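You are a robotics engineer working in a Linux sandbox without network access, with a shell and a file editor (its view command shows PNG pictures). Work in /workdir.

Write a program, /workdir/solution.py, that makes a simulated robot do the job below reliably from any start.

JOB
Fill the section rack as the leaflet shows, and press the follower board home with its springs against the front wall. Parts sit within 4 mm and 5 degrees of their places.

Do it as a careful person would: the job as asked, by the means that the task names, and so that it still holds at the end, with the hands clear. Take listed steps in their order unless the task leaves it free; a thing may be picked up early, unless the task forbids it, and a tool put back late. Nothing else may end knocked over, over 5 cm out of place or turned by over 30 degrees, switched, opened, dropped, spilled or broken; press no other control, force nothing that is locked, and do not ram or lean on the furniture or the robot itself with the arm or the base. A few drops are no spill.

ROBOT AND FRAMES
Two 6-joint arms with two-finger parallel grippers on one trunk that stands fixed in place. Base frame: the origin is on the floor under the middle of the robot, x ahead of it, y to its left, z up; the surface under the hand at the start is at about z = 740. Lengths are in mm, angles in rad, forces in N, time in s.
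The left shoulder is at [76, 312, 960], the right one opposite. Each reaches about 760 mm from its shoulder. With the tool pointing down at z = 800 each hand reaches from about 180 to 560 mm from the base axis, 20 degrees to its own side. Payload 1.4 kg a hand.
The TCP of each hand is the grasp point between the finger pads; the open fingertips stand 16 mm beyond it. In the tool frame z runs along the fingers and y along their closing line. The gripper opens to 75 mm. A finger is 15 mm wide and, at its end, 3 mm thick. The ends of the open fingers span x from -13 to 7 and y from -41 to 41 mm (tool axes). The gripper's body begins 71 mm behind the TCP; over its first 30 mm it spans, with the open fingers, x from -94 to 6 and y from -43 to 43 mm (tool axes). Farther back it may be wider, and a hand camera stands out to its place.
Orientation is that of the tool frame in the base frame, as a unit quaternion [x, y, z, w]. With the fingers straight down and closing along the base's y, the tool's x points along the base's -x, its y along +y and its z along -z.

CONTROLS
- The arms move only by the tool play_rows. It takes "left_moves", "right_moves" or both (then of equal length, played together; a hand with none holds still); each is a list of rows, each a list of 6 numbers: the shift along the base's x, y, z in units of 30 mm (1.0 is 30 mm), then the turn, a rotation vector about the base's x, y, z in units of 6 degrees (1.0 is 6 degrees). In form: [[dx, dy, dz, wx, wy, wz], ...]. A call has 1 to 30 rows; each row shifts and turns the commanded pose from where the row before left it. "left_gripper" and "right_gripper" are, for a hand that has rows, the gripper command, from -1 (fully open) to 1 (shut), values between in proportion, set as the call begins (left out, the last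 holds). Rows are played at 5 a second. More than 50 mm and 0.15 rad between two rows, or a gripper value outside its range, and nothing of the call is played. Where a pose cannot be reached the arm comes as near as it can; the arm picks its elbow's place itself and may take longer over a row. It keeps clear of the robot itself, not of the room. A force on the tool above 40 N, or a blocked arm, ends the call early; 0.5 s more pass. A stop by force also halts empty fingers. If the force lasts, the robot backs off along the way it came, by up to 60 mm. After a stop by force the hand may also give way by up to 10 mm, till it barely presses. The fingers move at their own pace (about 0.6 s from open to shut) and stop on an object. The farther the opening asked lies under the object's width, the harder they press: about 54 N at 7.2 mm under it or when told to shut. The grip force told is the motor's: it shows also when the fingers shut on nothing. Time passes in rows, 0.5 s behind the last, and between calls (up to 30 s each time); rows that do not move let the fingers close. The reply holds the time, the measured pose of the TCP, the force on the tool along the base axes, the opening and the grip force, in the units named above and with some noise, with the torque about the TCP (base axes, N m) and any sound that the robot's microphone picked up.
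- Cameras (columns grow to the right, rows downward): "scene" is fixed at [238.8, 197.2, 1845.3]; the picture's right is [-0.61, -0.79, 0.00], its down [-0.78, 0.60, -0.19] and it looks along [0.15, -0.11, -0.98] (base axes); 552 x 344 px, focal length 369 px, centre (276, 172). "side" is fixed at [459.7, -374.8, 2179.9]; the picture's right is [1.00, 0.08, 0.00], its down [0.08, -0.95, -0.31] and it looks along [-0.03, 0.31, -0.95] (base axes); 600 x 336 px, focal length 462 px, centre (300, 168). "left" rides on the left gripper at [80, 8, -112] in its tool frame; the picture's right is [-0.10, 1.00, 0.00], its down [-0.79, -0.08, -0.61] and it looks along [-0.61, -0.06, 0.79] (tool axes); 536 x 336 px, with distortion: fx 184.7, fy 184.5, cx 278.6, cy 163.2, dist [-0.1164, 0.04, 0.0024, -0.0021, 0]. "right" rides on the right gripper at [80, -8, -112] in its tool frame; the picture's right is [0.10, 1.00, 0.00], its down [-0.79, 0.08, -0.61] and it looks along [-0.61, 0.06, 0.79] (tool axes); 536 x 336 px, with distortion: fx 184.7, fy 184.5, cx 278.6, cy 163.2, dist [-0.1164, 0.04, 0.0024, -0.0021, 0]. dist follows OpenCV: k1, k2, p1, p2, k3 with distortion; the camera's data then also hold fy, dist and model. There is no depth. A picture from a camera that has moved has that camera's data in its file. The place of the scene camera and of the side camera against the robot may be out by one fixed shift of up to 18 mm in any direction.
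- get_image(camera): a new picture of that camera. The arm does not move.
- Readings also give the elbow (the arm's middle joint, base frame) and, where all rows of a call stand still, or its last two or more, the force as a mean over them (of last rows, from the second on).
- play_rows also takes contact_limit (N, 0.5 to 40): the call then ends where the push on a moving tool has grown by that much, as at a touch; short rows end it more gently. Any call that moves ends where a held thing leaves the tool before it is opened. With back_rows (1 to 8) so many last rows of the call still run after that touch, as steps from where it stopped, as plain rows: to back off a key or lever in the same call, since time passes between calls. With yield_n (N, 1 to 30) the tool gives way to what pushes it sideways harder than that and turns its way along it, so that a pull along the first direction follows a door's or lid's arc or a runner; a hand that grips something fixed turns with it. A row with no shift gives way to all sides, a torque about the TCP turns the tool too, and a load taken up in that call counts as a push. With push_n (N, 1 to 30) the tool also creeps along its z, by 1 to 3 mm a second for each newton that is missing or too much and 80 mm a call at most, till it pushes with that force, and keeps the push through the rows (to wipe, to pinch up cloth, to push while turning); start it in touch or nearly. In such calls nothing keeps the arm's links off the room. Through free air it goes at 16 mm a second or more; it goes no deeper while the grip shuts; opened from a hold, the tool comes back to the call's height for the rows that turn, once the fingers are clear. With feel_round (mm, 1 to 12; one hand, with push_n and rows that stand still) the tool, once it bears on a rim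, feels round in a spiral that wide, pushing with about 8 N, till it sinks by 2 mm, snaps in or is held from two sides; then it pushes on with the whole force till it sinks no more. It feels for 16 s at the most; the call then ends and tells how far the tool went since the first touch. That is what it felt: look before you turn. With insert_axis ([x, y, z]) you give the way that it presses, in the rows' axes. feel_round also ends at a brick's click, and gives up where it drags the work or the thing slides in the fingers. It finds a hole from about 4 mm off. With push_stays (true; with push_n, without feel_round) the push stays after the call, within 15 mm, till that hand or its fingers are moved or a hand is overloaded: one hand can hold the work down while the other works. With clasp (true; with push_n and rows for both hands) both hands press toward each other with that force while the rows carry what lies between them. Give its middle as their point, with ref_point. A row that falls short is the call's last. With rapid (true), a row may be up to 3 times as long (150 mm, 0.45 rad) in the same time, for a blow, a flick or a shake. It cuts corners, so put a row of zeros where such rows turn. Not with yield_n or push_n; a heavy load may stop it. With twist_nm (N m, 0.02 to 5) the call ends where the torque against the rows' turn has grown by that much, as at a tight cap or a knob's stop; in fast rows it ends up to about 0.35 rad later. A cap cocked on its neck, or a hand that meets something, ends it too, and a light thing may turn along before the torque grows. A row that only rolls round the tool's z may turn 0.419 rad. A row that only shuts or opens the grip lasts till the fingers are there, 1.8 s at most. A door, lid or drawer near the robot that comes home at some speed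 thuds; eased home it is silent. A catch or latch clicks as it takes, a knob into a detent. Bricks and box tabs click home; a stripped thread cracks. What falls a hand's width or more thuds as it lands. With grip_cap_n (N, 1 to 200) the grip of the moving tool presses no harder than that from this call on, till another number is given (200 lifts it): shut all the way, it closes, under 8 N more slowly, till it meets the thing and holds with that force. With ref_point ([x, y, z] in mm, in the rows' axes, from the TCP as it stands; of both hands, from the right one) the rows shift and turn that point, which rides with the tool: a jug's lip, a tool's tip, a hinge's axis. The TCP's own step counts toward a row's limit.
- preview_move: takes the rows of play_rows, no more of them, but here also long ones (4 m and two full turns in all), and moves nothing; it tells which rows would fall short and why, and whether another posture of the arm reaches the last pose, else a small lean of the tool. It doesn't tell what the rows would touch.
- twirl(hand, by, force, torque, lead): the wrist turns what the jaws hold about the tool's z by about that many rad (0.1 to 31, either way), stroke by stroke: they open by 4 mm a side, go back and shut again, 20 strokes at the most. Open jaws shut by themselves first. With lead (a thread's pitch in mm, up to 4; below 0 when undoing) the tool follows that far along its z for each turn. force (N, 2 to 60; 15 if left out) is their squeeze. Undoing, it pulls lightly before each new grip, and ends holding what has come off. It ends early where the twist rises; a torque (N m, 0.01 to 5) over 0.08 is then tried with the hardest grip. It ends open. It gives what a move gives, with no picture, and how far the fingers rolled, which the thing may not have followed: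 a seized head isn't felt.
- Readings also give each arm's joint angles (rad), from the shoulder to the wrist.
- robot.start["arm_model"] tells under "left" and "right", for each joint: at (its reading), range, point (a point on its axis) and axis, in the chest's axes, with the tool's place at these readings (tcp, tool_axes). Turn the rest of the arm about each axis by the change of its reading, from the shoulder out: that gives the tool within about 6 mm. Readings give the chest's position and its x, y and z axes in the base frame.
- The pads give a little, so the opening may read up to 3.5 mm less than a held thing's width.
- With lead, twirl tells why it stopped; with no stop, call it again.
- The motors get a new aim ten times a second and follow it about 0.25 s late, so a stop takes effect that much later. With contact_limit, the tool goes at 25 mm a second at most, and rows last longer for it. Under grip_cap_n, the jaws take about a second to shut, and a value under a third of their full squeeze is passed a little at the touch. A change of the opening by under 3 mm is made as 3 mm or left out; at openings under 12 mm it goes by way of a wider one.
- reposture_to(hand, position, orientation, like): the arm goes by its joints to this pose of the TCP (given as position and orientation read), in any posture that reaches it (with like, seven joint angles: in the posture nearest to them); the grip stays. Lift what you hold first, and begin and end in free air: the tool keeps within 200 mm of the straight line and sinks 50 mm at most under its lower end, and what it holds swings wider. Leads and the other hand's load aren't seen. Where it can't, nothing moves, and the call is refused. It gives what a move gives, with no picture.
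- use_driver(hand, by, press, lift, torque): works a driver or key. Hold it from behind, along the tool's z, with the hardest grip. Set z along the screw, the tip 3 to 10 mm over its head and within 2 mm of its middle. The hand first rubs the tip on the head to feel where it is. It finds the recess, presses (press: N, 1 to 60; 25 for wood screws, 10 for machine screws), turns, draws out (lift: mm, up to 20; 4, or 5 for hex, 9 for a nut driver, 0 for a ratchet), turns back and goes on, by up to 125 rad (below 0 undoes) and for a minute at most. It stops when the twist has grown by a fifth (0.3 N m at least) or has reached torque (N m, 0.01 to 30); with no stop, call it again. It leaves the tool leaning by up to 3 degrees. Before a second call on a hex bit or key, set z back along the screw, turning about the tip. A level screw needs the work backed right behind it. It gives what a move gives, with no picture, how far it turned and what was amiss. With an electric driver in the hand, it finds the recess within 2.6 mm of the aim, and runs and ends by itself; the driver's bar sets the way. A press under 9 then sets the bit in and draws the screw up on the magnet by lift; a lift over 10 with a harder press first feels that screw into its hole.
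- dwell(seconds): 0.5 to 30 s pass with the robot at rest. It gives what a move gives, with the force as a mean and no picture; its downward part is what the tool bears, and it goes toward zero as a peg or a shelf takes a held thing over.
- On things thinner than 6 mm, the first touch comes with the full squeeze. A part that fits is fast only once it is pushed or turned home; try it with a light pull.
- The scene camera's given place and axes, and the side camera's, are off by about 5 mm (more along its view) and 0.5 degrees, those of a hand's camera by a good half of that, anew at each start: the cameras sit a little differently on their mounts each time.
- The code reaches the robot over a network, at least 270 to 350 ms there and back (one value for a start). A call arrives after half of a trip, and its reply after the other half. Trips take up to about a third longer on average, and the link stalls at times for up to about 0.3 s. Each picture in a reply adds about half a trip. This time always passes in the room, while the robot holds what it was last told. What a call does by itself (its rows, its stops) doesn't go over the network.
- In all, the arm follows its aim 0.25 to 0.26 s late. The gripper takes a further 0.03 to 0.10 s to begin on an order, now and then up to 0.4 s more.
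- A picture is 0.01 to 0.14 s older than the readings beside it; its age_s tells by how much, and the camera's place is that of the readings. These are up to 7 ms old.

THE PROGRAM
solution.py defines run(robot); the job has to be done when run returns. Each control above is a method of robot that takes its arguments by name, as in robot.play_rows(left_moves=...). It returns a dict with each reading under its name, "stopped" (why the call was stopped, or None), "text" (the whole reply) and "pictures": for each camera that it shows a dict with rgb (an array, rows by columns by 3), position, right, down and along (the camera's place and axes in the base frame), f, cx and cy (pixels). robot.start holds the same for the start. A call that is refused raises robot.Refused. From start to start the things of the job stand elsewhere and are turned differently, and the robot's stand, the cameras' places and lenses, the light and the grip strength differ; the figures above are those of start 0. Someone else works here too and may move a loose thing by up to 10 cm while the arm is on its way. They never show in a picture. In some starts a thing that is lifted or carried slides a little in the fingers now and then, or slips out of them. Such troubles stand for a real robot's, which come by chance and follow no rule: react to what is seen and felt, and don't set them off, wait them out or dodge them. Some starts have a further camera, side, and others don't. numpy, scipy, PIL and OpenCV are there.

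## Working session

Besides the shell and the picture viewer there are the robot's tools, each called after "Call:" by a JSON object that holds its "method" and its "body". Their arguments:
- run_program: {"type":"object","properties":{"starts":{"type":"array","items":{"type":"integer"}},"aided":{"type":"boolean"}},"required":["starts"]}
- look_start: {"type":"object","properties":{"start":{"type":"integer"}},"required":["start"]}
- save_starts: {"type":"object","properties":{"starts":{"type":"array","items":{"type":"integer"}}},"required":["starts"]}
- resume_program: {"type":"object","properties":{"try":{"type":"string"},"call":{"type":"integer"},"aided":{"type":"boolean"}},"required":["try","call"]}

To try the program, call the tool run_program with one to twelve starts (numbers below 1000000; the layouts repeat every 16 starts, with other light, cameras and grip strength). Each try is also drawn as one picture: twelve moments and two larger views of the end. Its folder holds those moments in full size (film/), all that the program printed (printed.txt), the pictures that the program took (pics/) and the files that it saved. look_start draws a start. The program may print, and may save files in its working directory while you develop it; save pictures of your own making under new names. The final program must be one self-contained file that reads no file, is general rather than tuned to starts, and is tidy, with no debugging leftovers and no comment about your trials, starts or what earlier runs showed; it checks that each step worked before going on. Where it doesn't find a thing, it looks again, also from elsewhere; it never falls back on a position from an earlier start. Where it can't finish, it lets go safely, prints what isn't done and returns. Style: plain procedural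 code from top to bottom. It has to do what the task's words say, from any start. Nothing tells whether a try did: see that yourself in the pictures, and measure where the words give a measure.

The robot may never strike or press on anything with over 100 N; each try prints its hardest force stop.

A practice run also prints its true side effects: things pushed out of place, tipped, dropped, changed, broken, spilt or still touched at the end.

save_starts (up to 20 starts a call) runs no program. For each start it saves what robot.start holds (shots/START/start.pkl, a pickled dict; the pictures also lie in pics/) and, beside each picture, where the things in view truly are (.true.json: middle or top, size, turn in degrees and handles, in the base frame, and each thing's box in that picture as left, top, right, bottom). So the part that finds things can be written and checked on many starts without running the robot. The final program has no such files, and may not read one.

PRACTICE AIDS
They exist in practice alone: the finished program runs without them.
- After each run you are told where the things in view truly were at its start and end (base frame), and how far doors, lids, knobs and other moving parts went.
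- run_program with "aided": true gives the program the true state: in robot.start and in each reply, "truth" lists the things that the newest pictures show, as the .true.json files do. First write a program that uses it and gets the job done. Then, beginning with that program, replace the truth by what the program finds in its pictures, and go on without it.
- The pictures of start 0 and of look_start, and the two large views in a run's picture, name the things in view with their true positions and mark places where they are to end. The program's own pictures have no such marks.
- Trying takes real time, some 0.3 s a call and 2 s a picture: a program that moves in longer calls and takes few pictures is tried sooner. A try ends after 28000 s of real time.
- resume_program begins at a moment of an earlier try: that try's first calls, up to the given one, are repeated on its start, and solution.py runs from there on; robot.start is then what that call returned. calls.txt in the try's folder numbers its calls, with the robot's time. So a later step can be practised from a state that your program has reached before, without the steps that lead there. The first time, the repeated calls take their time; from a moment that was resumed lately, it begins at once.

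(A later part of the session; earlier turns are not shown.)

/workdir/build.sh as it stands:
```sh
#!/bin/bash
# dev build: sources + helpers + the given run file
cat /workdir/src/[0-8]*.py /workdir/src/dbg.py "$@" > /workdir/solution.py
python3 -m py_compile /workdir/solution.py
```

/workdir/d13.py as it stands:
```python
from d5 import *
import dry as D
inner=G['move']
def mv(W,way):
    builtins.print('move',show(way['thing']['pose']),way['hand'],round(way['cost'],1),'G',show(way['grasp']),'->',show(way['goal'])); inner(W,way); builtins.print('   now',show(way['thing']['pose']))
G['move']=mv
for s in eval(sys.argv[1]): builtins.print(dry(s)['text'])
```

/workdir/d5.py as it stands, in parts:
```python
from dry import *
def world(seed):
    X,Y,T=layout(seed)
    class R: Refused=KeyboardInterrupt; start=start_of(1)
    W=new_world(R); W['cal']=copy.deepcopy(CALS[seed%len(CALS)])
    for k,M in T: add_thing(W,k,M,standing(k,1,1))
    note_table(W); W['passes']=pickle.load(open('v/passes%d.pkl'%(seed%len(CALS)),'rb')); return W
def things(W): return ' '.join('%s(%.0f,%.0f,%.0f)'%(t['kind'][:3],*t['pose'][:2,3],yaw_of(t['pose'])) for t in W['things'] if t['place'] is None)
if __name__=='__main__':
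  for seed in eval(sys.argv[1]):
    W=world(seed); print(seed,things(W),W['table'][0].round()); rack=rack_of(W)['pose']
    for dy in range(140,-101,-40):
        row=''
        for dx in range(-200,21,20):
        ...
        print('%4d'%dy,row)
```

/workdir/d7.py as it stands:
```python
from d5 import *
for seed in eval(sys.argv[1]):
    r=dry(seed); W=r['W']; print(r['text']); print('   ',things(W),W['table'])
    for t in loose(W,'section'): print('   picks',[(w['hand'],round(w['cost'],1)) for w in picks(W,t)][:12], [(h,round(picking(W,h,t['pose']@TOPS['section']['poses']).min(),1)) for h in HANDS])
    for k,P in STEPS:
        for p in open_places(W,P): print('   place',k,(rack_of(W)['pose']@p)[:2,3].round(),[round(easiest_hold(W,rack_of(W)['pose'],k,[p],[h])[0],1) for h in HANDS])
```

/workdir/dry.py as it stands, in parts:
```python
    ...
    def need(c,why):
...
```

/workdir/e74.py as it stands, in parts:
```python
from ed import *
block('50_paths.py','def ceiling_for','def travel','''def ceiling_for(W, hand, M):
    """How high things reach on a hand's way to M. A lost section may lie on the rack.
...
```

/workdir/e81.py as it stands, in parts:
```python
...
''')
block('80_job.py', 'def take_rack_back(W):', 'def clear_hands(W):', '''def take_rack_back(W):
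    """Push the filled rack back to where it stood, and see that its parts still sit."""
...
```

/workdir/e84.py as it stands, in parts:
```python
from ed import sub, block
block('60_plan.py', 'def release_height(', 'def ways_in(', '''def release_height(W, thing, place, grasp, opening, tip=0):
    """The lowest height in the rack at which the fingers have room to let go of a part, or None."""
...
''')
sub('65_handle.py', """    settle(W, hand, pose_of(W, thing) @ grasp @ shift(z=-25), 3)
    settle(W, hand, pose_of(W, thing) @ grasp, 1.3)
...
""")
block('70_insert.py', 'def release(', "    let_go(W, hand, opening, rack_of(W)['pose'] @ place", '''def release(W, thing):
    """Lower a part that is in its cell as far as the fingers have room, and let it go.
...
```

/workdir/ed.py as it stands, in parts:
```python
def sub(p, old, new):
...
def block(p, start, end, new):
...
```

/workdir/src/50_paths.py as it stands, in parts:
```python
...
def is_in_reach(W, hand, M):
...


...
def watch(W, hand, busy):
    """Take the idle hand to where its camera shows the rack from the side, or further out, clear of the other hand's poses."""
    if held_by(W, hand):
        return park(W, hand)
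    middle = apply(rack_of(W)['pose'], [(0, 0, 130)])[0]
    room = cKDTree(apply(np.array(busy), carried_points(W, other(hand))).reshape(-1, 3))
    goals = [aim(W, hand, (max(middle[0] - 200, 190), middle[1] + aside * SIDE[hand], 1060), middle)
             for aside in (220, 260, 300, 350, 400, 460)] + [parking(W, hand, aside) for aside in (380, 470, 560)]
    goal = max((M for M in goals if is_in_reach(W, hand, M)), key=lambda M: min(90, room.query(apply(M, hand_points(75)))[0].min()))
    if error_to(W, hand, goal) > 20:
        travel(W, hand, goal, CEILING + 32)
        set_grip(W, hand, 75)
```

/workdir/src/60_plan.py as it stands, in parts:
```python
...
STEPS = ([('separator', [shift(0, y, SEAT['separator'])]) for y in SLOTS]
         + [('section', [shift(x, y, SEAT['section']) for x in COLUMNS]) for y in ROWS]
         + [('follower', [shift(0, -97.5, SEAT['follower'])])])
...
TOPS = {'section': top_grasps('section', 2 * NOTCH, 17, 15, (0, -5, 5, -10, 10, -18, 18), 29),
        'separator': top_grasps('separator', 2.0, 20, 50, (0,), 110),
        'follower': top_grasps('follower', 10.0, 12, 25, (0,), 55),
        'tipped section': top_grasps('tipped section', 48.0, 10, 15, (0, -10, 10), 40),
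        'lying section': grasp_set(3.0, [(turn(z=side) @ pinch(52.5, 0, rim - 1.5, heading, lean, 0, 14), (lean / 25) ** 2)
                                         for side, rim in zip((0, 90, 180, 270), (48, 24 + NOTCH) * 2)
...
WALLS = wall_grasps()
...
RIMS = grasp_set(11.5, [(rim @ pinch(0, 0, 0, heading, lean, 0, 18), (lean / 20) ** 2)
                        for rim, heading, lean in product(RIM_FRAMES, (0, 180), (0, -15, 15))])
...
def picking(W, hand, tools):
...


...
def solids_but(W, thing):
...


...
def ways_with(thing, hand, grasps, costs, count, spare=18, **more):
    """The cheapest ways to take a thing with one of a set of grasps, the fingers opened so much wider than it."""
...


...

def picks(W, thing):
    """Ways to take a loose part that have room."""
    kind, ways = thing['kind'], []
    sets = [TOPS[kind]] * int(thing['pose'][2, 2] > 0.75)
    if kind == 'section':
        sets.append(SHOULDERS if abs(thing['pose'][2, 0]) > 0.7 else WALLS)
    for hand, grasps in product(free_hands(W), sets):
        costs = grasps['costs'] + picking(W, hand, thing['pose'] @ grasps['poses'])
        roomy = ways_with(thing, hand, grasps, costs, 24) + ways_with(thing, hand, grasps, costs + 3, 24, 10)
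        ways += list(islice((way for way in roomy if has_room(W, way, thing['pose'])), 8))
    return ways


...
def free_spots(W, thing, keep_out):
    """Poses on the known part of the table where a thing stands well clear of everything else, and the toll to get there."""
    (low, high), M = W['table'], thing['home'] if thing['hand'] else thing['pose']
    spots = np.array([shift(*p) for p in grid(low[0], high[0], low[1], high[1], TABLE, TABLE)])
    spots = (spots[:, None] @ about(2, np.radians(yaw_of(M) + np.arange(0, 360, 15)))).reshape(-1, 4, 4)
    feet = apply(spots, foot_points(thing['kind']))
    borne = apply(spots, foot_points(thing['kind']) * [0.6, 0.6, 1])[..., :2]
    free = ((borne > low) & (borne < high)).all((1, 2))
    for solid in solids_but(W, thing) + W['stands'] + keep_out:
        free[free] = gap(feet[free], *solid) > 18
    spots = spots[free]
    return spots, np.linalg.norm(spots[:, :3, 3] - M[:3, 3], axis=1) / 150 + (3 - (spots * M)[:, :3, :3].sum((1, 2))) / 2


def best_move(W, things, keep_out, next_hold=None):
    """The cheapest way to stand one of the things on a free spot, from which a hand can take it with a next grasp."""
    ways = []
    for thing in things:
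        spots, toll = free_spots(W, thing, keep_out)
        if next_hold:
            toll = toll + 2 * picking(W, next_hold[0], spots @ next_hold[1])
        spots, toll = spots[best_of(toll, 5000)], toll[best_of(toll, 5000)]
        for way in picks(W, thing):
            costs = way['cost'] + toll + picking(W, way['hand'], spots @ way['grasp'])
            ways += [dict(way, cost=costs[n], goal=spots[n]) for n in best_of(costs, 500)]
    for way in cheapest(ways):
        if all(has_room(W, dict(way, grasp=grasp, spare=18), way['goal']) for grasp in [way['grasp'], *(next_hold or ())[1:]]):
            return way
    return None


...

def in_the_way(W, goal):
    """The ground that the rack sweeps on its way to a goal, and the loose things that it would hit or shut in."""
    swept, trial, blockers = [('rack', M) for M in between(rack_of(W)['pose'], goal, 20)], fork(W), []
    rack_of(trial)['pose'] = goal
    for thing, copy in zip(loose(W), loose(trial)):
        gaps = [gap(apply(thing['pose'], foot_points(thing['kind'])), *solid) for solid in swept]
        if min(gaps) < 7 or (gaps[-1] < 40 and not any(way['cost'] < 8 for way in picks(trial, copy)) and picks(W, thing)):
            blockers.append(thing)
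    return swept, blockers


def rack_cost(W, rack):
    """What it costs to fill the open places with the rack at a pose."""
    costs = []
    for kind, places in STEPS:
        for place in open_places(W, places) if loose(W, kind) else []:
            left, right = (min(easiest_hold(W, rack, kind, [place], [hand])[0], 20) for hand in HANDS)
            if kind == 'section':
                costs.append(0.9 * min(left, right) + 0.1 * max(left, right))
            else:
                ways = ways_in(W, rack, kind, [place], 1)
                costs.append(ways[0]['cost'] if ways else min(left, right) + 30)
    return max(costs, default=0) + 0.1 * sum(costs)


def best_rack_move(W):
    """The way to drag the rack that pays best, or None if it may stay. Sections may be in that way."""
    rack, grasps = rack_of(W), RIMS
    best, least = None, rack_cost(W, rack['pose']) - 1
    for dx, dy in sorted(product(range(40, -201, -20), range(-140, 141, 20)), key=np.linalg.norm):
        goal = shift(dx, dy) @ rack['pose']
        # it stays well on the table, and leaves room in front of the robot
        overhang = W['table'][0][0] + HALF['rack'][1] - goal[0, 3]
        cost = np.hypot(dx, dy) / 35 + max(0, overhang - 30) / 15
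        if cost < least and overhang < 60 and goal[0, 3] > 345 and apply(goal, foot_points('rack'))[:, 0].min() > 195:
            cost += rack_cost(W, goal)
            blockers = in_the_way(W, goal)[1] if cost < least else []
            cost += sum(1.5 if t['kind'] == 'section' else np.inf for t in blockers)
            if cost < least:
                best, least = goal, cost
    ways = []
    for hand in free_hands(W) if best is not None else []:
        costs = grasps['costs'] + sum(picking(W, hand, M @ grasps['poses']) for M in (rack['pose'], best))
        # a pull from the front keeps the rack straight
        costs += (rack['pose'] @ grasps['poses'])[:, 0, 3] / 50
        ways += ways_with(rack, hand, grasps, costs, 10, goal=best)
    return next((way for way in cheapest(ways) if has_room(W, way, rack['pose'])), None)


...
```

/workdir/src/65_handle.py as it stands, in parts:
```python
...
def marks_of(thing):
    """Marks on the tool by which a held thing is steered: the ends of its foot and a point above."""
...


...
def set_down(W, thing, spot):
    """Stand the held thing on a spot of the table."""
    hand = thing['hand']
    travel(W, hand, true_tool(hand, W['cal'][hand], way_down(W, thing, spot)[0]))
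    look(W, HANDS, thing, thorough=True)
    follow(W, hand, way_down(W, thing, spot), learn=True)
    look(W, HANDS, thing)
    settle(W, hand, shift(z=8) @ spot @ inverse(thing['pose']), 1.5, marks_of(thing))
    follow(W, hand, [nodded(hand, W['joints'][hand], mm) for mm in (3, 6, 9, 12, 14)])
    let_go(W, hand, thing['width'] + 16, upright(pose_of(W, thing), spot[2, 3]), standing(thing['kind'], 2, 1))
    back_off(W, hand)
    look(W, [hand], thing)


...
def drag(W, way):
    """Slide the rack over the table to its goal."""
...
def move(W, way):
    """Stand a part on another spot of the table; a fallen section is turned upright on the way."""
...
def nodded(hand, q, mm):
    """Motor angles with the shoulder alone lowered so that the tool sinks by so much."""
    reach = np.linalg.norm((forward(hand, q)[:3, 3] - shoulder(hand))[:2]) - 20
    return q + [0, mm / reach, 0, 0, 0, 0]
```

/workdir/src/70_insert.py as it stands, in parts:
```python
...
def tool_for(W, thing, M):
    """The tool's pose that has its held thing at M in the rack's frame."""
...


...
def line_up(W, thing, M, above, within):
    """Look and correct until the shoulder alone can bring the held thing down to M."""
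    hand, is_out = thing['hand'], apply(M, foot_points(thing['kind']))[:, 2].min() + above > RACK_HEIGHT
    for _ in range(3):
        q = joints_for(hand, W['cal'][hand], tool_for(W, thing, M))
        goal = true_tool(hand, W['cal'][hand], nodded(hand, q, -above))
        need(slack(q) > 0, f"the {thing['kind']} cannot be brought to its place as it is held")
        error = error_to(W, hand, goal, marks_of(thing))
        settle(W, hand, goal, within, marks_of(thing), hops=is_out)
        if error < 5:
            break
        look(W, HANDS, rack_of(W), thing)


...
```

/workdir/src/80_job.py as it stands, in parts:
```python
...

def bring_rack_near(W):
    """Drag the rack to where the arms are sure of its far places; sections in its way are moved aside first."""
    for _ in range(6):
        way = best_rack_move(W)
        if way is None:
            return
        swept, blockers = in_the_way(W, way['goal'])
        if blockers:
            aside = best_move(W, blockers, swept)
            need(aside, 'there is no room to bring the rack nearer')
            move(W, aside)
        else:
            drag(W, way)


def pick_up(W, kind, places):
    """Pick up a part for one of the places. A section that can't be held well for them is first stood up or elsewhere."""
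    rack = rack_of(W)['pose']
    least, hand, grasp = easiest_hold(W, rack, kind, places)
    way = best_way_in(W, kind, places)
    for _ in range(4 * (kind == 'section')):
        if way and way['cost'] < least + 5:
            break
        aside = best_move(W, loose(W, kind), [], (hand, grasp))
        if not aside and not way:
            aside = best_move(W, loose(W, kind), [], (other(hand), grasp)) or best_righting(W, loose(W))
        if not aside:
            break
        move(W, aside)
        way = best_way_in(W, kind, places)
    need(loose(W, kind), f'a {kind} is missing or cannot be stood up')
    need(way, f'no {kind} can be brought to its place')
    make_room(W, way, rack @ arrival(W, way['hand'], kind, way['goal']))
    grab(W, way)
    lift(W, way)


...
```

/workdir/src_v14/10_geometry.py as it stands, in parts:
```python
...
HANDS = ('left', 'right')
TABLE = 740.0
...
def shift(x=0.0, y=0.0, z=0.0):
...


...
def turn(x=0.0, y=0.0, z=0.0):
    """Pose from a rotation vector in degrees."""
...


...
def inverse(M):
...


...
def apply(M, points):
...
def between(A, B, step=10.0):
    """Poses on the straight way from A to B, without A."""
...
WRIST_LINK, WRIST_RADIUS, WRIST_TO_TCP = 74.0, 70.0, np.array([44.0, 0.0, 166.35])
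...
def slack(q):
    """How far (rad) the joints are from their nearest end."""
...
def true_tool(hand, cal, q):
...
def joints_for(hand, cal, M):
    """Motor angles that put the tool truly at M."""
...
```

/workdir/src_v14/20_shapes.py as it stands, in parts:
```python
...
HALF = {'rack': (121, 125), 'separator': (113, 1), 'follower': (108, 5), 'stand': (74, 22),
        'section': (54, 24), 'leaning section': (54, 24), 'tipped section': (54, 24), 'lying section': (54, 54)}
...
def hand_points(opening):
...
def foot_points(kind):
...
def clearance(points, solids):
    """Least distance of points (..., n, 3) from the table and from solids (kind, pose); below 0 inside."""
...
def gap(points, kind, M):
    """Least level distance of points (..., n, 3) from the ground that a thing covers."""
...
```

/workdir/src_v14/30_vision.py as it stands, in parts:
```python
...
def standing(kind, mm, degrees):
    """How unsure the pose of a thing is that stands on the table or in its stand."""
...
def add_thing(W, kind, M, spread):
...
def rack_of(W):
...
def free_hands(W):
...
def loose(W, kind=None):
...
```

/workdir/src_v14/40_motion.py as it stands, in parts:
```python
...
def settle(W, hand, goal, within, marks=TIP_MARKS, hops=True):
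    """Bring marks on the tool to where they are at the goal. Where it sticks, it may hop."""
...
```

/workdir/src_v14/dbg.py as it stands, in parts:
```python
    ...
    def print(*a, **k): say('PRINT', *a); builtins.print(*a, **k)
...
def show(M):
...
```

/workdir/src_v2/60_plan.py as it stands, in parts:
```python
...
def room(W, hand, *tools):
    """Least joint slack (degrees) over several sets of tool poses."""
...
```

```bash
cd /workdir; python3 - <<'E'
from ed import *
sub('65_handle.py',"""    settle(W, hand, shift(z=8) @ spot @ inverse(thing['pose']), 1.5, marks_of(thing))
""","""    settle(W, hand, nod_above(W, hand, spot @ inverse(thing['pose']), 8), 1.5, marks_of(thing))
""")
sub('65_handle.py',"""    return q + [0, mm / reach, 0, 0, 0, 0]
""","""    return q + [0, mm / reach, 0, 0, 0, 0]


def nod_above(W, hand, M, mm):
    \"\"\"The tool's pose from which the shoulder alone brings it down to M, by so much.\"\"\"
    return true_tool(hand, W['cal'][hand], nodded(hand, joints_for(hand, W['cal'][hand], M), -mm))
""")
sub('70_insert.py',"""        q = joints_for(hand, W['cal'][hand], tool_for(W, thing, M))
        goal = true_tool(hand, W['cal'][hand], nodded(hand, q, -above))
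        need(slack(q) > 0, f"the {thing['kind']} cannot be brought to its place as it is held")
""","""        need(is_in_reach(W, hand, tool_for(W, thing, M)), f"the {thing['kind']} cannot be brought to its place as it is held")
        goal = nod_above(W, hand, tool_for(W, thing, M), above)
""")
E
python3 d13.py '[4012]' | cut -c1-250;  python3 d7.py '[4022,4025]' 2>&1 | cut -c1-300; tail -n +28 v/dry20.txt | cut -c1-220
```

```text
move [351.9 156.6 740. ] [-94.4   0.    0. ] left 0.2 G [  0.    0.  105.5] [ -0.   0. 180.] -> [334.5 171.9 740. ] [-94.4   0.    0. ]
   now [330.  173.3 740. ] [-94.4   0.    0. ]
move [ 352.2 -173.5  740. ] [-104.2    0.     0. ] right 0.6 G [  0.    0.  105.5] [ -0.   0. 180.] -> [ 353.4 -265.9  740. ] [-104.2    0.     0. ]
   now [ 348.8 -267.2  740. ] [-104.2    0.     0. ]
move [640.1 236.5 740. ] [-82.2   0.    0. ] left 4.1 G [-52.5 -24.9  62.7] [-90.  48. 180.] -> [523.  211.7 740. ] [-127.2    0.     0. ]
   now [520.  211.6 740. ] [-127.2    0.     0. ]
move [ 657.1 -226.4  740. ] [-89.6   0.    0. ] right 21.2 G [  4.5   2.  100.5] [   8.2   23.7 -160.3] -> [353.4 152.  740. ] [-149.6    0.     0. ]
4012 (525,0) rack 546,6,119 FAIL a pose is out of the right arm's reach | secL0 secR1 racR9 sepL0* sepL1* sepL1* secL0* secR0* secL0* secR0* secL1* secR3* secL4 secL1* secR21 !!ick_up>move>set_down>back_off>go_through | off 141  77s
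4022 (525,0) rack 487,-25,14 FAIL no section can be brought to its place | secL1 racR8 sepL0* sepL0* sepL1* secL0* secL0* secL0* secL2* secR0* secR1* secR4* !!fill_rack>fetch>pick_up | off 117  38s
    rac(387,35,14) fol(525,-360,180) sec(676,141,-95) (array([ 295.07, -524.6 ]), array([577.04, 550.  ]))
   picks [] [('left', np.float64(inf)), ('right', np.float64(inf))]
   place section [455. -17.] [np.float64(5.7), np.float64(1.0)]
   place follower [410. -60.] [np.float64(1.6), np.float64(0.2)]
4025 (475,100) rack 464,107,158 FAIL no section can be brought to its place | sepL0* sepL0* sepL0* secL0* secL1* secL0* secL1* secL1* secL1* secR1 secL0* !!fill_rack>fetch>pick_up | off 0  15s
    rac(464,107,158) fol(475,-260,180) sec(640,-32,-121) (array([ 257.88, -424.6 ]), array([553.86, 650.  ]))
   picks [] [('left', np.float64(inf)), ('right', np.float64(inf))]
   place section [539. 148.] [np.float64(1.4), np.float64(inf)]
   place follower [500. 198.] [np.float64(0.5), np.float64(inf)]
4027 (425,0) rack 440,-14,149 OK | secR1 secR1 racL7 sepL2* sepL1* sepL1* secR0* secR0* secR0* secR0* secR0* secR2* secL0* secL2* folR3* pushR-15 | off 11  43s
4028 (425,150) rack 416,126,33 OK | sepL0* sepL0* sepL0* secL0* secL0* secL0* secL0* secL0* secL1* secR1* secR2 secL2* folR14 folL14 folR6* | off 0  18s
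4029 (475,50) rack 473,44,17 OK | secR0 racL7 sepL0* sepL0* sepL1* secL0* secL1* secL0* secL1* secR0* secR2* secR4* secL7 secR1* folR11 folL8* pushL-10 | off 17  50s
4030 (375,50) rack 347,27,143 OK | sepL0* sepL0* sepL0* secL0* secR0* secL0* secL1* secR3* secR4* secL4 secL2* secR4 secL2* folR18 folL17 folR10 folL5* | off 0 hands15@16 16s
4031 (475,100) rack 499,96,-153 OK | secR0 secR2 racL8 sepL1* sepL0* sepL0* secR0* secR1* secR0* secL1* secL0* secL0* secL1* secR22 secL1* folR3* pushL-11 | off 19  59s
4032 (375,150) rack 362,124,-88 OK | sepL0* sepL0* sepL0* secL0* secL1* secL0* secL0* secL0* secR2* secL3 secL2* secR5 secL0* folR1* | off 0  10s
4033 (475,0) rack 459,-28,-22 OK | racR7 sepL0* sepL0* sepL0* secL0* secL1* secL0* secR1* secR0* secR0* secR1* secL6 secR0* folR3* pushL-11 | off 18  25s
4034 (375,50) rack 413,58,133 OK | sepL0* sepL0* sepL0* secL0* secL1* secL0* secL1* secL3* secL5* secR3 secL1* secL4 secL5* folR18 folL17 folR10 folL5* | off 0 body-58@16 21s
4035 (425,100) rack 420,106,-136 OK | racL7 sepL3* sepL0* sepL0* secR1* secL2* secL0* secL0* secL0* secL0* secR1* secR2 secL0* folR3* | off 20  20s
110 (525,50) rack 503,60,-90 OK | racL8 sepL1* sepL0* sepL0* secL0* secL3* secL0* secL2* secR0* secR2* secL4 secL0* secR8 secL0* folR0* pushL-10 | off 0  28s
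128 (475,50) rack 440,47,-92 OK | racL6 sepL1* sepL0* sepL0* secL0* secL2* secL0* secL1* secR0* secL0* secR0* secR9 secL0* folR0* pushL-10 | off 2  22s
135 (475,0) rack 452,-20,-78 OK | racL7 sepL0* sepL0* sepL0* secL0* secL2* secL0* secL1* secR0* secR1* secL2* secR8 secL0* folR0* pushL-18 pushL-10 | off 0  25s
106 (525,-50) rack 564,-72,-91 OK | secR0 racR9 sepL2* sepL1* sepL0* secR0* secR2* secR0* secR2* secL0* secL2* secR3* secL8 secR0* folR0* pushR-10 | off 17 hit1@13 68s
```

```bash
cd /workdir; cat > d12.py <<'E'
from d5 import *
for seed,rack,sec in ((4022,(387,35,14),(676,141,-95)),(4025,(464,107,158),(640,-32,-121)),(104,(415,124,-99),(680,335,-49))):
    W=world(seed); W['things']=W['things'][:1]; rack_of(W)['pose']=shift(*rack[:2],TABLE)@turn(z=rack[2]); t=add_thing(W,'section',shift(*sec[:2],TABLE)@turn(z=sec[2]),standing('section',1,1))
    print(seed,len(picks(W,t)))
    for hand in HANDS:
      for name,S in (('WALLS',WALLS),('TOPS',TOPS['section'])):
        c=S['costs']+picking(W,hand,t['pose']@S['poses'])
        for way in ways_with(t,hand,S,c,4):
            at=t['pose']@way['grasp']; solids=solids_but(W,t)
            tools = np.array([at, at @ shift(z=-20), at @ shift(z=-40), shift(z=30) @ at @ shift(z=-40)])
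            P=apply(tools, hand_points(way['width'] + way['spare']))
            print('  ',hand,name,round(way['cost'],1),show(at),clearance(apply(tools, [-WRIST_TO_TCP]), solids).min().round(),clearance(P,solids).round())
E
python3 d12.py; sed -n 1,60p src/20_shapes.py
```

```text
4022 0
   left WALLS 3.0 [655.8 195.5 802.7] [175.  48. 180.] 127.0 [ 3. -1. -1.  0.]
   left WALLS 3.0 [646.6  90.9 802.7] [175.  48. 180.] 106.0 [-6. -5. -6. -5.]
   left WALLS 3.0 [645.6  91.  801.4] [175.  54. 180.] 89.0 [-5. -6. -6. -6.]
   left WALLS 3.0 [654.7 195.6 801.4] [175.  54. 180.] 109.0 [ 2. -4. -5. -3.]
   right WALLS 9.7 [643.3  91.2 796.9] [175.  72. 180.] 34.0 [-19. -13.  -7.  -5.]
4025 2
   left WALLS 3.0 [645.7  25.8 802.7] [149.  48. 180.] 91.0 [ 3.  5.  3. 25.]
   left WALLS 3.0 [591.6 -64.2 802.7] [149.  48. 180.] 92.0 [-5. -5. -5. -5.]
   left WALLS 3.0 [590.7 -63.6 801.4] [149.  54. 180.] 81.0 [-5. -6. -6. -5.]
   left WALLS 3.0 [644.8  26.4 801.4] [149.  54. 180.] 81.0 [-2. -1. -5. 16.]
   right WALLS 3.0 [591.6 -64.2 802.7] [149.  48. 180.] 92.0 [-5. -5. -5. -5.]
   right WALLS 3.0 [590.7 -63.6 801.4] [149.  54. 180.] 81.0 [-5. -6. -6. -5.]
   right WALLS 3.2 [589.9 -63.2 800. ] [149.  60. 180.] 69.0 [-5. -6. -6. -5.]
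   right WALLS 3.6 [589.3 -62.8 798.5] [149.  66. 180.] 56.0 [-5. -6. -5. -5.]
104 0
   left WALLS 3.0 [626.8 358.3 802.7] [-139.   48. -180.] 115.0 [-2. -3. -4. -3.]
   left WALLS 3.0 [626.  357.6 801.4] [-139.   54. -180.] 99.0 [-4. -6. -5. -5.]
   left WALLS 3.0 [694.9 278.4 801.4] [-139.   54. -180.] 97.0 [-4. -5. -5. -5.]
   left WALLS 3.2 [625.3 357.  800. ] [-139.   60. -180.] 81.0 [-5. -6. -6. -6.]


# ---------------------------------------------------------------- shapes
# Each thing has its origin in the middle of its foot, x along its length and z up.
# The rack's x runs along the separators and its front wall is at -y. The follower's springs are at its -y.

RACK_HEIGHT, RACK_FLOOR, RACK_INNER = 116.0, 6.0, (109.0, 114.0)
SLOTS = (62.4, 11.0, -40.4)
HALF = {'rack': (121, 125), 'separator': (113, 1), 'follower': (108, 5), 'stand': (74, 22),
        'section': (54, 24), 'leaning section': (54, 24), 'tipped section': (54, 24), 'lying section': (54, 54)}
HEIGHT = {'rack': RACK_HEIGHT, 'separator': 88.0, 'follower': 108.0,
          'section': 108.0, 'leaning section': 108.0, 'tipped section': 108.0, 'lying section': 48.0}
FOOT = {kind: TABLE + 8 * (kind in ('separator', 'follower')) for kind in HEIGHT}
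NOTCH = 19.4
PLAIN, TOP, GROOVE = 0, 1, 2

# A finger from its tip back: z, thickness and the x of its slanted edge, in the tool frame.
FINGER = np.array([(16, 2.5, -3), (0, 6.5, -9), (-20, 12.5, -25), (-40, 20.5, -43), (-52, 24, -60), (-62, 24, -94)])


def box(x0, x1, y0, y1, z0, z1):
    return [(x0, y0, z0), (x1, y1, z1)]


def outline(x, y, z, style):
    """A level rectangle, run so that its inside lies to the left."""
    c = [(-x, -y, z), (x, -y, z), (x, y, z), (-x, y, z)]
    return [(c[k], c[(k + 1) % 4], style) for k in range(4)]


def shape_of(kind):
    """Edges (from, to, style) and solid boxes of a thing."""
    (x, y), h = HALF[kind], HEIGHT[kind]
    edges = outline(x, y, 0, PLAIN) + [((s * x, t * y, 0), (s * x, t * y, h), PLAIN) for s in (-1, 1) for t in (-1, 1)]
    boxes = [box(-x, x, -y, y, 0, h)]
    if kind == 'rack':
        a, b = RACK_INNER
        edges += outline(x, y, h, TOP) + [(q, p, style) for p, q, style in outline(a, b, h, TOP)]
        boxes = [box(-x, -a, -y, y, 0, h), box(a, x, -y, y, 0, h), box(-a, a, -y, -b, 0, h), box(-a, a, b, y, 0, h),
                 box(-14, 14, -b, b, 0, RACK_FLOOR), box(-a, -93, -b, b, 0, RACK_FLOOR), box(93, a, -b, b, 0, RACK_FLOOR)]
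        for s in (-1, 1):
            edges += [((s * 14, -s * b, RACK_FLOOR), (s * 14, s * b, RACK_FLOOR), TOP),
                      ((s * 93, s * b, RACK_FLOOR), (s * 93, -s * b, RACK_FLOOR), TOP),
                      ((16, s * b, 0), (91, s * b, 0), PLAIN), ((-16, s * b, 0), (-91, s * b, 0), PLAIN)]
            edges += [((s * a, slot, 22), (s * a, slot, h - 8), GROOVE) for slot in SLOTS]
    elif kind == 'leaning section':
        edges = [e for e in edges if e[0][0] == e[1][0]] + [((s * x, -y, h), (s * x, y, h), PLAIN) for s in (-1, 1)]
        boxes = [box(-x, x, -0.3, 0.3, 0, h)]
        for s, z in product((-1, 1), (0, h)):
            edges += [((-36, s * NOTCH, z), (36, s * NOTCH, z), PLAIN)]
        for s in (-1, 1):
            edges += [((s * 51, t, 3), (s * 51, t, h - 3), PLAIN) for t in (-0.3, 0.3)]
            edges += [((-51, t, 54 + s * 51), (51, t, 54 + s * 51), PLAIN) for t in (-0.3, 0.3)]
            boxes += [box(s * 52.5 - 1.5, s * 52.5 + 1.5, -y, y, 0, h),
                      box(-x, x, -NOTCH, NOTCH, 52.5 + s * 52.5, 55.5 + s * 52.5)]
    elif kind == 'section':
        edges = [e for e in edges if e[0][0] == e[1][0]]
        boxes = [box(-x, x, -NOTCH, NOTCH, 0, h), box(-x, -46, -y, y, 0, h), box(46, x, -y, y, 0, h)]
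        for s in (-1, 1):
            edges += [((s * x, -s * y, h), (s * x, s * y, h), TOP),
```

```bash
cd /workdir; cat d8.py; python3 d8.py '[4034,4017]' | cut -c1-260; sed -n 103,187p src/10_geometry.py
```

```text
from d5 import *
import dry as D
orig=D.ORIG['travel']
def travel(W,hand,M,*a):
    f=G['follow']; 
    def g(W,hand,path,learn=False):
        P=apply(true_tool(hand,W['cal'][hand],np.array(path)),carried_points(W,hand)); r=np.minimum(np.maximum(P[...,0]-170,P[...,2]-910),P[...,0]-110)
        if r.min()<-20:
            k,j=np.unravel_index(r.argmin(),r.shape)
            builtins.print('  ',hand,bool(held_by(W,hand)),[x.name for x in traceback.extract_stack()][-6:-3],'step',k,'of',len(path),'pt',P[k,j].round(),'load' if j>=len(hand_points(10)) else 'hand','ends',r[0].min().round(),r[-1].min().round(),'\n       from',np.degrees(W['joints'][hand]).round(),tool_of(W,hand)[:3,3].round(),'at',np.degrees(path[k]).round(),'to',np.degrees(path[-1]).round(),M[:3,3].round())
        f(W,hand,path,learn)
    G['follow']=g
    try: orig(W,hand,M,*a)
    finally: G['follow']=f
D.ORIG['travel']=travel
for seed in eval(sys.argv[1]): print(dry(seed)['text'])
   right False ['grab', 'grab', 'travel'] step 13 of 44 pt [  46. -277. 1092.] hand ends 50.0 48.0 
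       from [-21. -21. 112.  87.  41. -88.] [ 260. -274. 1047.] at [-20. -37. 129.  76.  38.   7.] to [-20. -21. 142.  67.  35.  78.] [ 247. -199.  999.]
4034 (375,50) rack 413,58,133 OK | sepL0* sepL0* sepL0* secL0* secL1* secL0* secL1* secL3* secL5* secR3 secL0* secL4 secL3* folR18 folL17 folR10 folL5* | off 0 body-58@16 21s
   left True ['move', 'set_down', 'travel'] step 19 of 34 pt [  83.  254. 1124.] hand ends -2.0 41.0 
       from [ 23.  -5. 136.  51.  93. -19.] [224. 255. 871.] at [ 17. -23. 118.  76.  90.  26.] to [ 10. -18. 121.  75.  87.  87.] [245. 212. 978.]
4017 (425,0) rack 465,-11,-5 OK | racL7 sepL0* sepL1* sepL1* secL0* secL2* secL1* secL3* secR0* secR2* secR0* secL2 secR1* folR13 folL13 folR5* | off 20 load-27@12 body-23@12 35s
# ---------------------------------------------------------------- arms

SIDE = {'left': 1, 'right': -1}
Q_LOW = np.array([-2.583, -1.536, 0.035, -1.536, 0.035, -2.059])
Q_HIGH = np.array([3.019, 2.059, 3.054, 1.536, 3.107, 2.059])
UPPER_ARM, FOREARM, FOREARM_BEND = 264.0, np.hypot(245, 60), np.arctan2(60, 245)
WRIST_LINK, WRIST_RADIUS, WRIST_TO_TCP = 74.0, 70.0, np.array([44.0, 0.0, 166.35])


def other(hand):
    return HANDS[hand == 'left']


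def shoulder(hand):
    return np.array([60.0, 300.0 * SIDE[hand], 960.0])


def forward(hand, q):
    """Tool poses for joint angles (..., 6)."""
    s, q = SIDE[hand], np.asarray(q, float)
    heading, fore = -s * q[..., 0], q[..., 1] + q[..., 2] - FOREARM_BEND
    lean = np.pi - q[..., 1] - q[..., 2] - q[..., 3]
    r = 20 + UPPER_ARM * np.sin(q[..., 1]) + FOREARM * np.sin(fore) + WRIST_LINK * np.sin(lean)
    z = UPPER_ARM * np.cos(q[..., 1]) + FOREARM * np.cos(fore) - WRIST_LINK * np.cos(lean)
    M = about(2, heading) @ about(1, -lean) @ about(0, s * (q[..., 4] - np.pi / 2)) @ about(2, s * q[..., 5]) @ DOWN
    M[..., :3, 3] = (np.stack([r * np.cos(heading), r * np.sin(heading), z], -1)
                     + shoulder(hand) + M[..., :3, :3] @ WRIST_TO_TCP)
    return M


def backward(hand, M):
    """Joint angles for tool poses (..., 4, 4); the elbow is past its end where they are too far."""
    s, R = SIDE[hand], M[..., :3, :3]
    w = M[..., :3, 3] - R @ WRIST_TO_TCP - shoulder(hand)
    heading = np.arctan2(w[..., 1], w[..., 0])
    c, n, d = np.cos(heading), np.sin(heading), R[..., 2]
    lean = np.arctan2(d[..., 0] * c + d[..., 1] * n, -d[..., 2])
    r = np.hypot(w[..., 0], w[..., 1]) - 20 - WRIST_LINK * np.sin(lean)
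    z = w[..., 2] + WRIST_LINK * np.cos(lean)
    bend = np.arccos(np.clip((r * r + z * z - UPPER_ARM ** 2 - FOREARM ** 2) / (2 * UPPER_ARM * FOREARM), -1, 1))
    q2 = np.arctan2(r, z) - np.arctan2(FOREARM * np.sin(bend), UPPER_ARM + FOREARM * np.cos(bend))
    q3 = np.where(bend > 0.2, bend + FOREARM_BEND, -1.0)
    q4 = np.pi - lean - q2 - bend - FOREARM_BEND
    q5 = np.pi / 2 + s * np.arcsin(np.clip(d[..., 1] * c - d[..., 0] * n, -1, 1))
    x0 = np.stack([-np.cos(lean) * c, -np.cos(lean) * n, -np.sin(lean)], -1)
    q6 = -s * np.arctan2((np.cross(x0, R[..., 0]) * d).sum(-1), (x0 * R[..., 0]).sum(-1))
    return np.stack([-s * heading, q2, q3, q4, q5, q6], -1)


def slack(q):
    """How far (rad) the joints are from their nearest end."""
    return np.minimum(q - Q_LOW, Q_HIGH - q).min(-1)


def loads(q):
    """The arm's own weight on shoulder, elbow and wrist, each about 1 when stretched out."""
    upper, fore, hand = np.sin(q[..., 1]), np.sin(q[..., 1] + q[..., 2] - 0.15), np.sin(q[..., 1:4].sum(-1))
    return np.stack([0.55 * upper + 0.4 * fore + 0.1 * hand, 0.8 * fore + 0.25 * hand, hand], -1)


# An arm's calibration: where the hand truly is, against what the motors read.
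OFFSET, SAG, BASE, MOUNT, TRIM = slice(0, 6), slice(6, 9), slice(9, 15), slice(15, 21), slice(21, 27)
TRIM_SPREAD = spread_of(0.6, 0.6, 0.6, 0.2, 0.2, 0.2)
ARM_SPREAD = np.r_[np.radians([0.6, 0.8, 0.8, 3.5, 2.5, 3.0]), np.radians([0.5] * 3), spread_of(12, 8, 4, 0.4, 0.6, 0.1),
                   spread_of(2, 2, 3, 0.3, 0.3, 0.3), TRIM_SPREAD]


def joint_error(cal, q):
    error = np.zeros_like(q) + cal[OFFSET]
    error[..., 1:4] += cal[SAG] * (loads(q) - [0.6, 0.7, 0.0])
    return error


def base_of(hand, cal):
    return shift(*shoulder(hand)) @ twist(cal[BASE]) @ shift(*-shoulder(hand))


def true_tool(hand, cal, q):
    return base_of(hand, cal) @ forward(hand, q + joint_error(cal, q)) @ twist(cal[TRIM])


def joints_for(hand, cal, M):
    """Motor angles that put the tool truly at M."""
    q = backward(hand, inverse(base_of(hand, cal)) @ M @ inverse(twist(cal[TRIM])))
    return q - joint_error(cal, q - cal[OFFSET])
```

```bash
cd /workdir; python3 - <<'E'
from ed import *
sub('60_plan.py','''def picks(W, thing):
    """Ways to take a loose part that have room."""''','''def picks(W, thing, count=8):
    """Ways to take a loose part that have room."""''')
sub('60_plan.py',"thing['pose'])), 8))","thing['pose'])), count))")
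block('60_plan.py','def in_the_way','def rack_cost','''def picking_among(W, thing, solids):
    """What it would cost to take a loose part with only these solids around it."""
    trial = dict(W, things=[{'kind': kind, 'pose': M, 'hand': None} for kind, M in solids])
    return min((way['cost'] for way in picks(trial, thing, 1)), default=np.inf)


def in_the_way(W, goal):
    """The ground that the rack sweeps on its way to a goal, the things that must make way, and the cost of that.

    These are the things that it would hit, or shut in once it is filled. One that is shut in already counts heavily."""
    swept, blockers, cost = [('rack', M) for M in between(rack_of(W)['pose'], goal, 20)], [], 0
    filled = [('rack', goal)] + [(kind, goal @ place) for kind, places in STEPS for place in places]
    for thing in loose(W):
        is_hit = min(gap(apply(thing['pose'], foot_points(thing['kind'])), *solid) for solid in swept) < 7
        if is_hit or picking_among(W, thing, filled) > picking_among(W, thing, []) + 5:
            can_go = thing['kind'] == 'section' and (is_hit or len(picks(W, thing, 1)) > 0)
            blockers += [thing] * can_go
            cost += 1.5 if can_go else 100 if is_hit else 30
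    return swept, blockers, cost


''')
block('60_plan.py','def best_rack_move','    ways = []\n    for hand in free_hands(W) if best','''def best_rack_move(W):
    """The way to drag the rack that pays best, or None if it may stay. Sections may be in that way."""
    rack, grasps, goals = rack_of(W), RIMS, []
    best, least = None, rack_cost(W, rack['pose']) + min(in_the_way(W, rack['pose'])[2], 60) - 1
    for dx, dy in product(range(40, -201, -20), range(-140, 141, 20)):
        goal = shift(dx, dy) @ rack['pose']
        # it stays well on the table, and leaves room in front of the robot
        overhang = W['table'][0][0] + HALF['rack'][1] - goal[0, 3]
        cost = np.hypot(dx, dy) / 35 + max(0, overhang - 30) / 15
        if cost < least and overhang < 60 and goal[0, 3] > 345 and apply(goal, foot_points('rack'))[:, 0].min() > 195:
            goals.append((cost + rack_cost(W, goal), goal))
    for cost, goal in sorted(goals, key=lambda pair: pair[0]):
        cost += in_the_way(W, goal)[2] if cost < least else 0
        if cost < least:
            best, least = goal, cost
''')
sub('60_plan.py','''    spots = spots[free]
    return spots, np.linalg.norm(spots[:, :3, 3] - M[:3, 3], axis=1) / 150 + (3 - (spots * M)[:, :3, :3].sum((1, 2))) / 2
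''','''    spots, grasps = spots[free], TOPS[thing['kind']]
    toll = np.linalg.norm(spots[:, :3, 3] - M[:3, 3], axis=1) / 150 + (3 - (spots * M)[:, :3, :3].sum((1, 2))) / 2
    from_above = [picking(W, hand, spots @ grasps['poses'][grasps['costs'].argmin()]) for hand in HANDS]
    return spots, toll + np.min(from_above, 0).clip(0, 4)
''')
sub('60_plan.py','''    """Poses on the known part of the table where a thing stands well clear of everything else, and the toll to get there."""''',
'''    """Poses on the known part of the table where a thing stands well clear of everything else, each with its toll.

    The toll grows with the way there, and where no hand can take the thing from above."""''')
block('80_job.py','def bring_rack_near','def pick_up','''def bring_rack_near(W):
    """Drag the rack to where the arms are sure of its far places; sections in its way are moved aside first."""
    for _ in range(8):
        way = best_rack_move(W)
        swept, blockers, _ = in_the_way(W, way['goal'] if way else rack_of(W)['pose'])
        aside = best_move(W, blockers, swept)
        if aside:
            move(W, aside)
        elif way:
            need(not blockers, 'there is no room to bring the rack nearer')
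            drag(W, way)
        else:
            return


''')
sub('50_paths.py','''    goal = max((M for M in goals if is_in_reach(W, hand, M)), key=lambda M: min(90, room.query(apply(M, hand_points(75)))[0].min()))
''','''    goals = [M for M in goals if is_in_reach(W, hand, M)]
    goal = max(goals, key=lambda M: min(90, room.query(apply(M, hand_points(75)))[0].min()))
''')
E
cat ed.py; grep -n "^def fork" -A12 src/*.py; grep -n "^def free_hands\|^def loose\|^def held_by" -A3 src/*.py; python3 dry.py '[104,4022,4025,4001,4012,4000]' | cut -c1-250
```

```text
def sub(p, old, new):
    p = '/workdir/src/' + p
    s = open(p).read()
    assert s.count(old) == 1, (p, old, s.count(old))
    open(p, 'w').write(s.replace(old, new))
def block(p, start, end, new):
    p = '/workdir/src/' + p
    s = open(p).read()
    a = s.index(start); b = s.index(end, a) if end else len(s)
    open(p, 'w').write(s[:a] + new + s[b:])
src/30_vision.py:314:def fork(W):
src/30_vision.py-315-    """A copy of the estimate to try something on."""
src/30_vision.py-316-    return dict(W, cal={hand: W['cal'][hand].copy() for hand in HANDS}, cov=W['cov'].copy(),
src/30_vision.py-317-                things=[dict(thing) for thing in W['things']])
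src/30_vision.py-318-
src/30_vision.py-319-
src/30_vision.py-320-def adopt(W, trial):
src/30_vision.py-321-    for thing, copy in zip(W['things'], trial['things']):
src/30_vision.py-322-        thing.update(copy)
src/30_vision.py-323-    W.update(trial, things=W['things'])
src/30_vision.py:147:def held_by(W, hand):
src/30_vision.py-148-    return next((t for t in W['things'] if t['hand'] == hand), None)
src/30_vision.py-149-
src/30_vision.py-150-
src/30_vision.py:151:def free_hands(W):
src/30_vision.py-152-    return [hand for hand in HANDS if not held_by(W, hand)]
src/30_vision.py-153-
src/30_vision.py-154-
--
src/30_vision.py:159:def loose(W, kind=None):
src/30_vision.py-160-    return [t for t in W['things'][1:] if t['place'] is None and not t['hand'] and kind in (None, t['kind'])]
src/30_vision.py-161-
src/30_vision.py-162-
104 (525,100) rack 515,104,-99 FAIL son=None
                                        ~~~~~~~~~~~~~~~^^^
  File "/workdir/src/80_job.py", line 65, in bring_rack_near
    way = best_rack_move(W)
  File "/workdir/src/60_plan.py", line 374, in best_rack_move
    cost += in_the_way(W, goal)[2] if cost < least else 0
            ~~~~~~~~~~^^^^^^^^^
  File "/workdir/src/60_plan.py", line 343, in in_the_way
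    blockers += [thing] * can_go
                ~~~~~~~~^~~~~~~~
TypeError: can't multiply sequence by non-int of type 'numpy.bool'
 |  | off 0  14s
4022 (525,0) rack 487,-25,14 FAIL son=None
                                        ~~~~~~~~~~~~~~~^^^
  File "/workdir/src/80_job.py", line 65, in bring_rack_near
    way = best_rack_move(W)
  File "/workdir/src/60_plan.py", line 374, in best_rack_move
    cost += in_the_way(W, goal)[2] if cost < least else 0
            ~~~~~~~~~~^^^^^^^^^
  File "/workdir/src/60_plan.py", line 343, in in_the_way
    blockers += [thing] * can_go
                ~~~~~~~~^~~~~~~~
TypeError: can't multiply sequence by non-int of type 'numpy.bool'
 |  | off 0  13s
4025 (475,100) rack 464,107,158 FAIL son=None
                                        ~~~~~~~~~~~~~~~^^^
  File "/workdir/src/80_job.py", line 65, in bring_rack_near
    way = best_rack_move(W)
  File "/workdir/src/60_plan.py", line 374, in best_rack_move
    cost += in_the_way(W, goal)[2] if cost < least else 0
            ~~~~~~~~~~^^^^^^^^^
  File "/workdir/src/60_plan.py", line 343, in in_the_way
    blockers += [thing] * can_go
                ~~~~~~~~^~~~~~~~
TypeError: can't multiply sequence by non-int of type 'numpy.bool'
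 |  | off 0  12s
4001 (375,50) rack 333,47,-74 OK | sepL0* sepL0* sepL0* secL0* secL1* secL0* secR1* secR0* secR1* secL3 secL1* secR13 secL4* folR0* | off 0  9s
4012 (525,0) rack 546,6,119 FAIL son=None
                                        ~~~~~~~~~~~~~~~^^^
  File "/workdir/src/80_job.py", line 65, in bring_rack_near
    way = best_rack_move(W)
  File "/workdir/src/60_plan.py", line 374, in best_rack_move
    cost += in_the_way(W, goal)[2] if cost < least else 0
            ~~~~~~~~~~^^^^^^^^^
  File "/workdir/src/60_plan.py", line 343, in in_the_way
    blockers += [thing] * can_go
                ~~~~~~~~^~~~~~~~
TypeError: can't multiply sequence by non-int of type 'numpy.bool'
 |  | off 0  15s
4000 (425,150) rack 401,134,-93 OK | sepL0* sepL0* sepL0* secL0* secL1* secL0* secL0* secL0* secL0* secR1* secR3 secL0* folR1* | off 0  12s
```

```bash
cd /workdir; python3 - <<'E'
from ed import *
sub('60_plan.py','''            can_go = thing['kind'] == 'section' and (is_hit or len(picks(W, thing, 1)) > 0)
            blockers += [thing] * can_go
            cost += 1.5 if can_go else 100 if is_hit else 30
    return swept, blockers, cost
''','''            if thing['kind'] == 'section' and (is_hit or picks(W, thing, 1)):
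                blockers.append(thing)
            else:
                cost += np.inf if is_hit else 30
    return swept, blockers, cost + 1.5 * len(blockers)
''')
E
python3 dry.py '[104,4022,4025,4012]' | cut -c1-250
```

```text
104 (525,100) rack 515,104,-99 OK | racL8 sepL2* sepL0* sepL0* secL1* secL2* secL0* secL1* secR1* secR3 secL0* secL4 secL0* secR7 secL0* folR1* pushL-18 pushL-10 | off 0  28s
4022 (525,0) rack 487,-25,14 OK | secL1 racR8 sepL0* sepL0* sepL1* secL0* secL0* secR0* secL1* secR0* secR1* secR4* secL6 secR1* folR9 folL7* pushL-18 pushR-10 | off 0  48s
4025 (475,100) rack 464,107,158 OK | secL11 sepL0* sepL0* sepL0* secL0* secL1* secL0* secL1* secL0* secL1* secL1* secR1 secL1* folR20 folL19 folR10 folL5* | off 0 hands15@16 39s
4012 (525,0) rack 546,6,119 FAIL a pose is out of the right arm's reach | secL0 secR1 racR9 sepL0* sepL1* sepL1* secL0* secR0* secL0* secR0* secL1* secR3* secL5 secL1* secR25 !!ick_up>move>set_down>back_off>go_through | off 141  88s
```

```bash
cd /workdir; ./build.sh ex/r21.py
```

```text
(no output)
```

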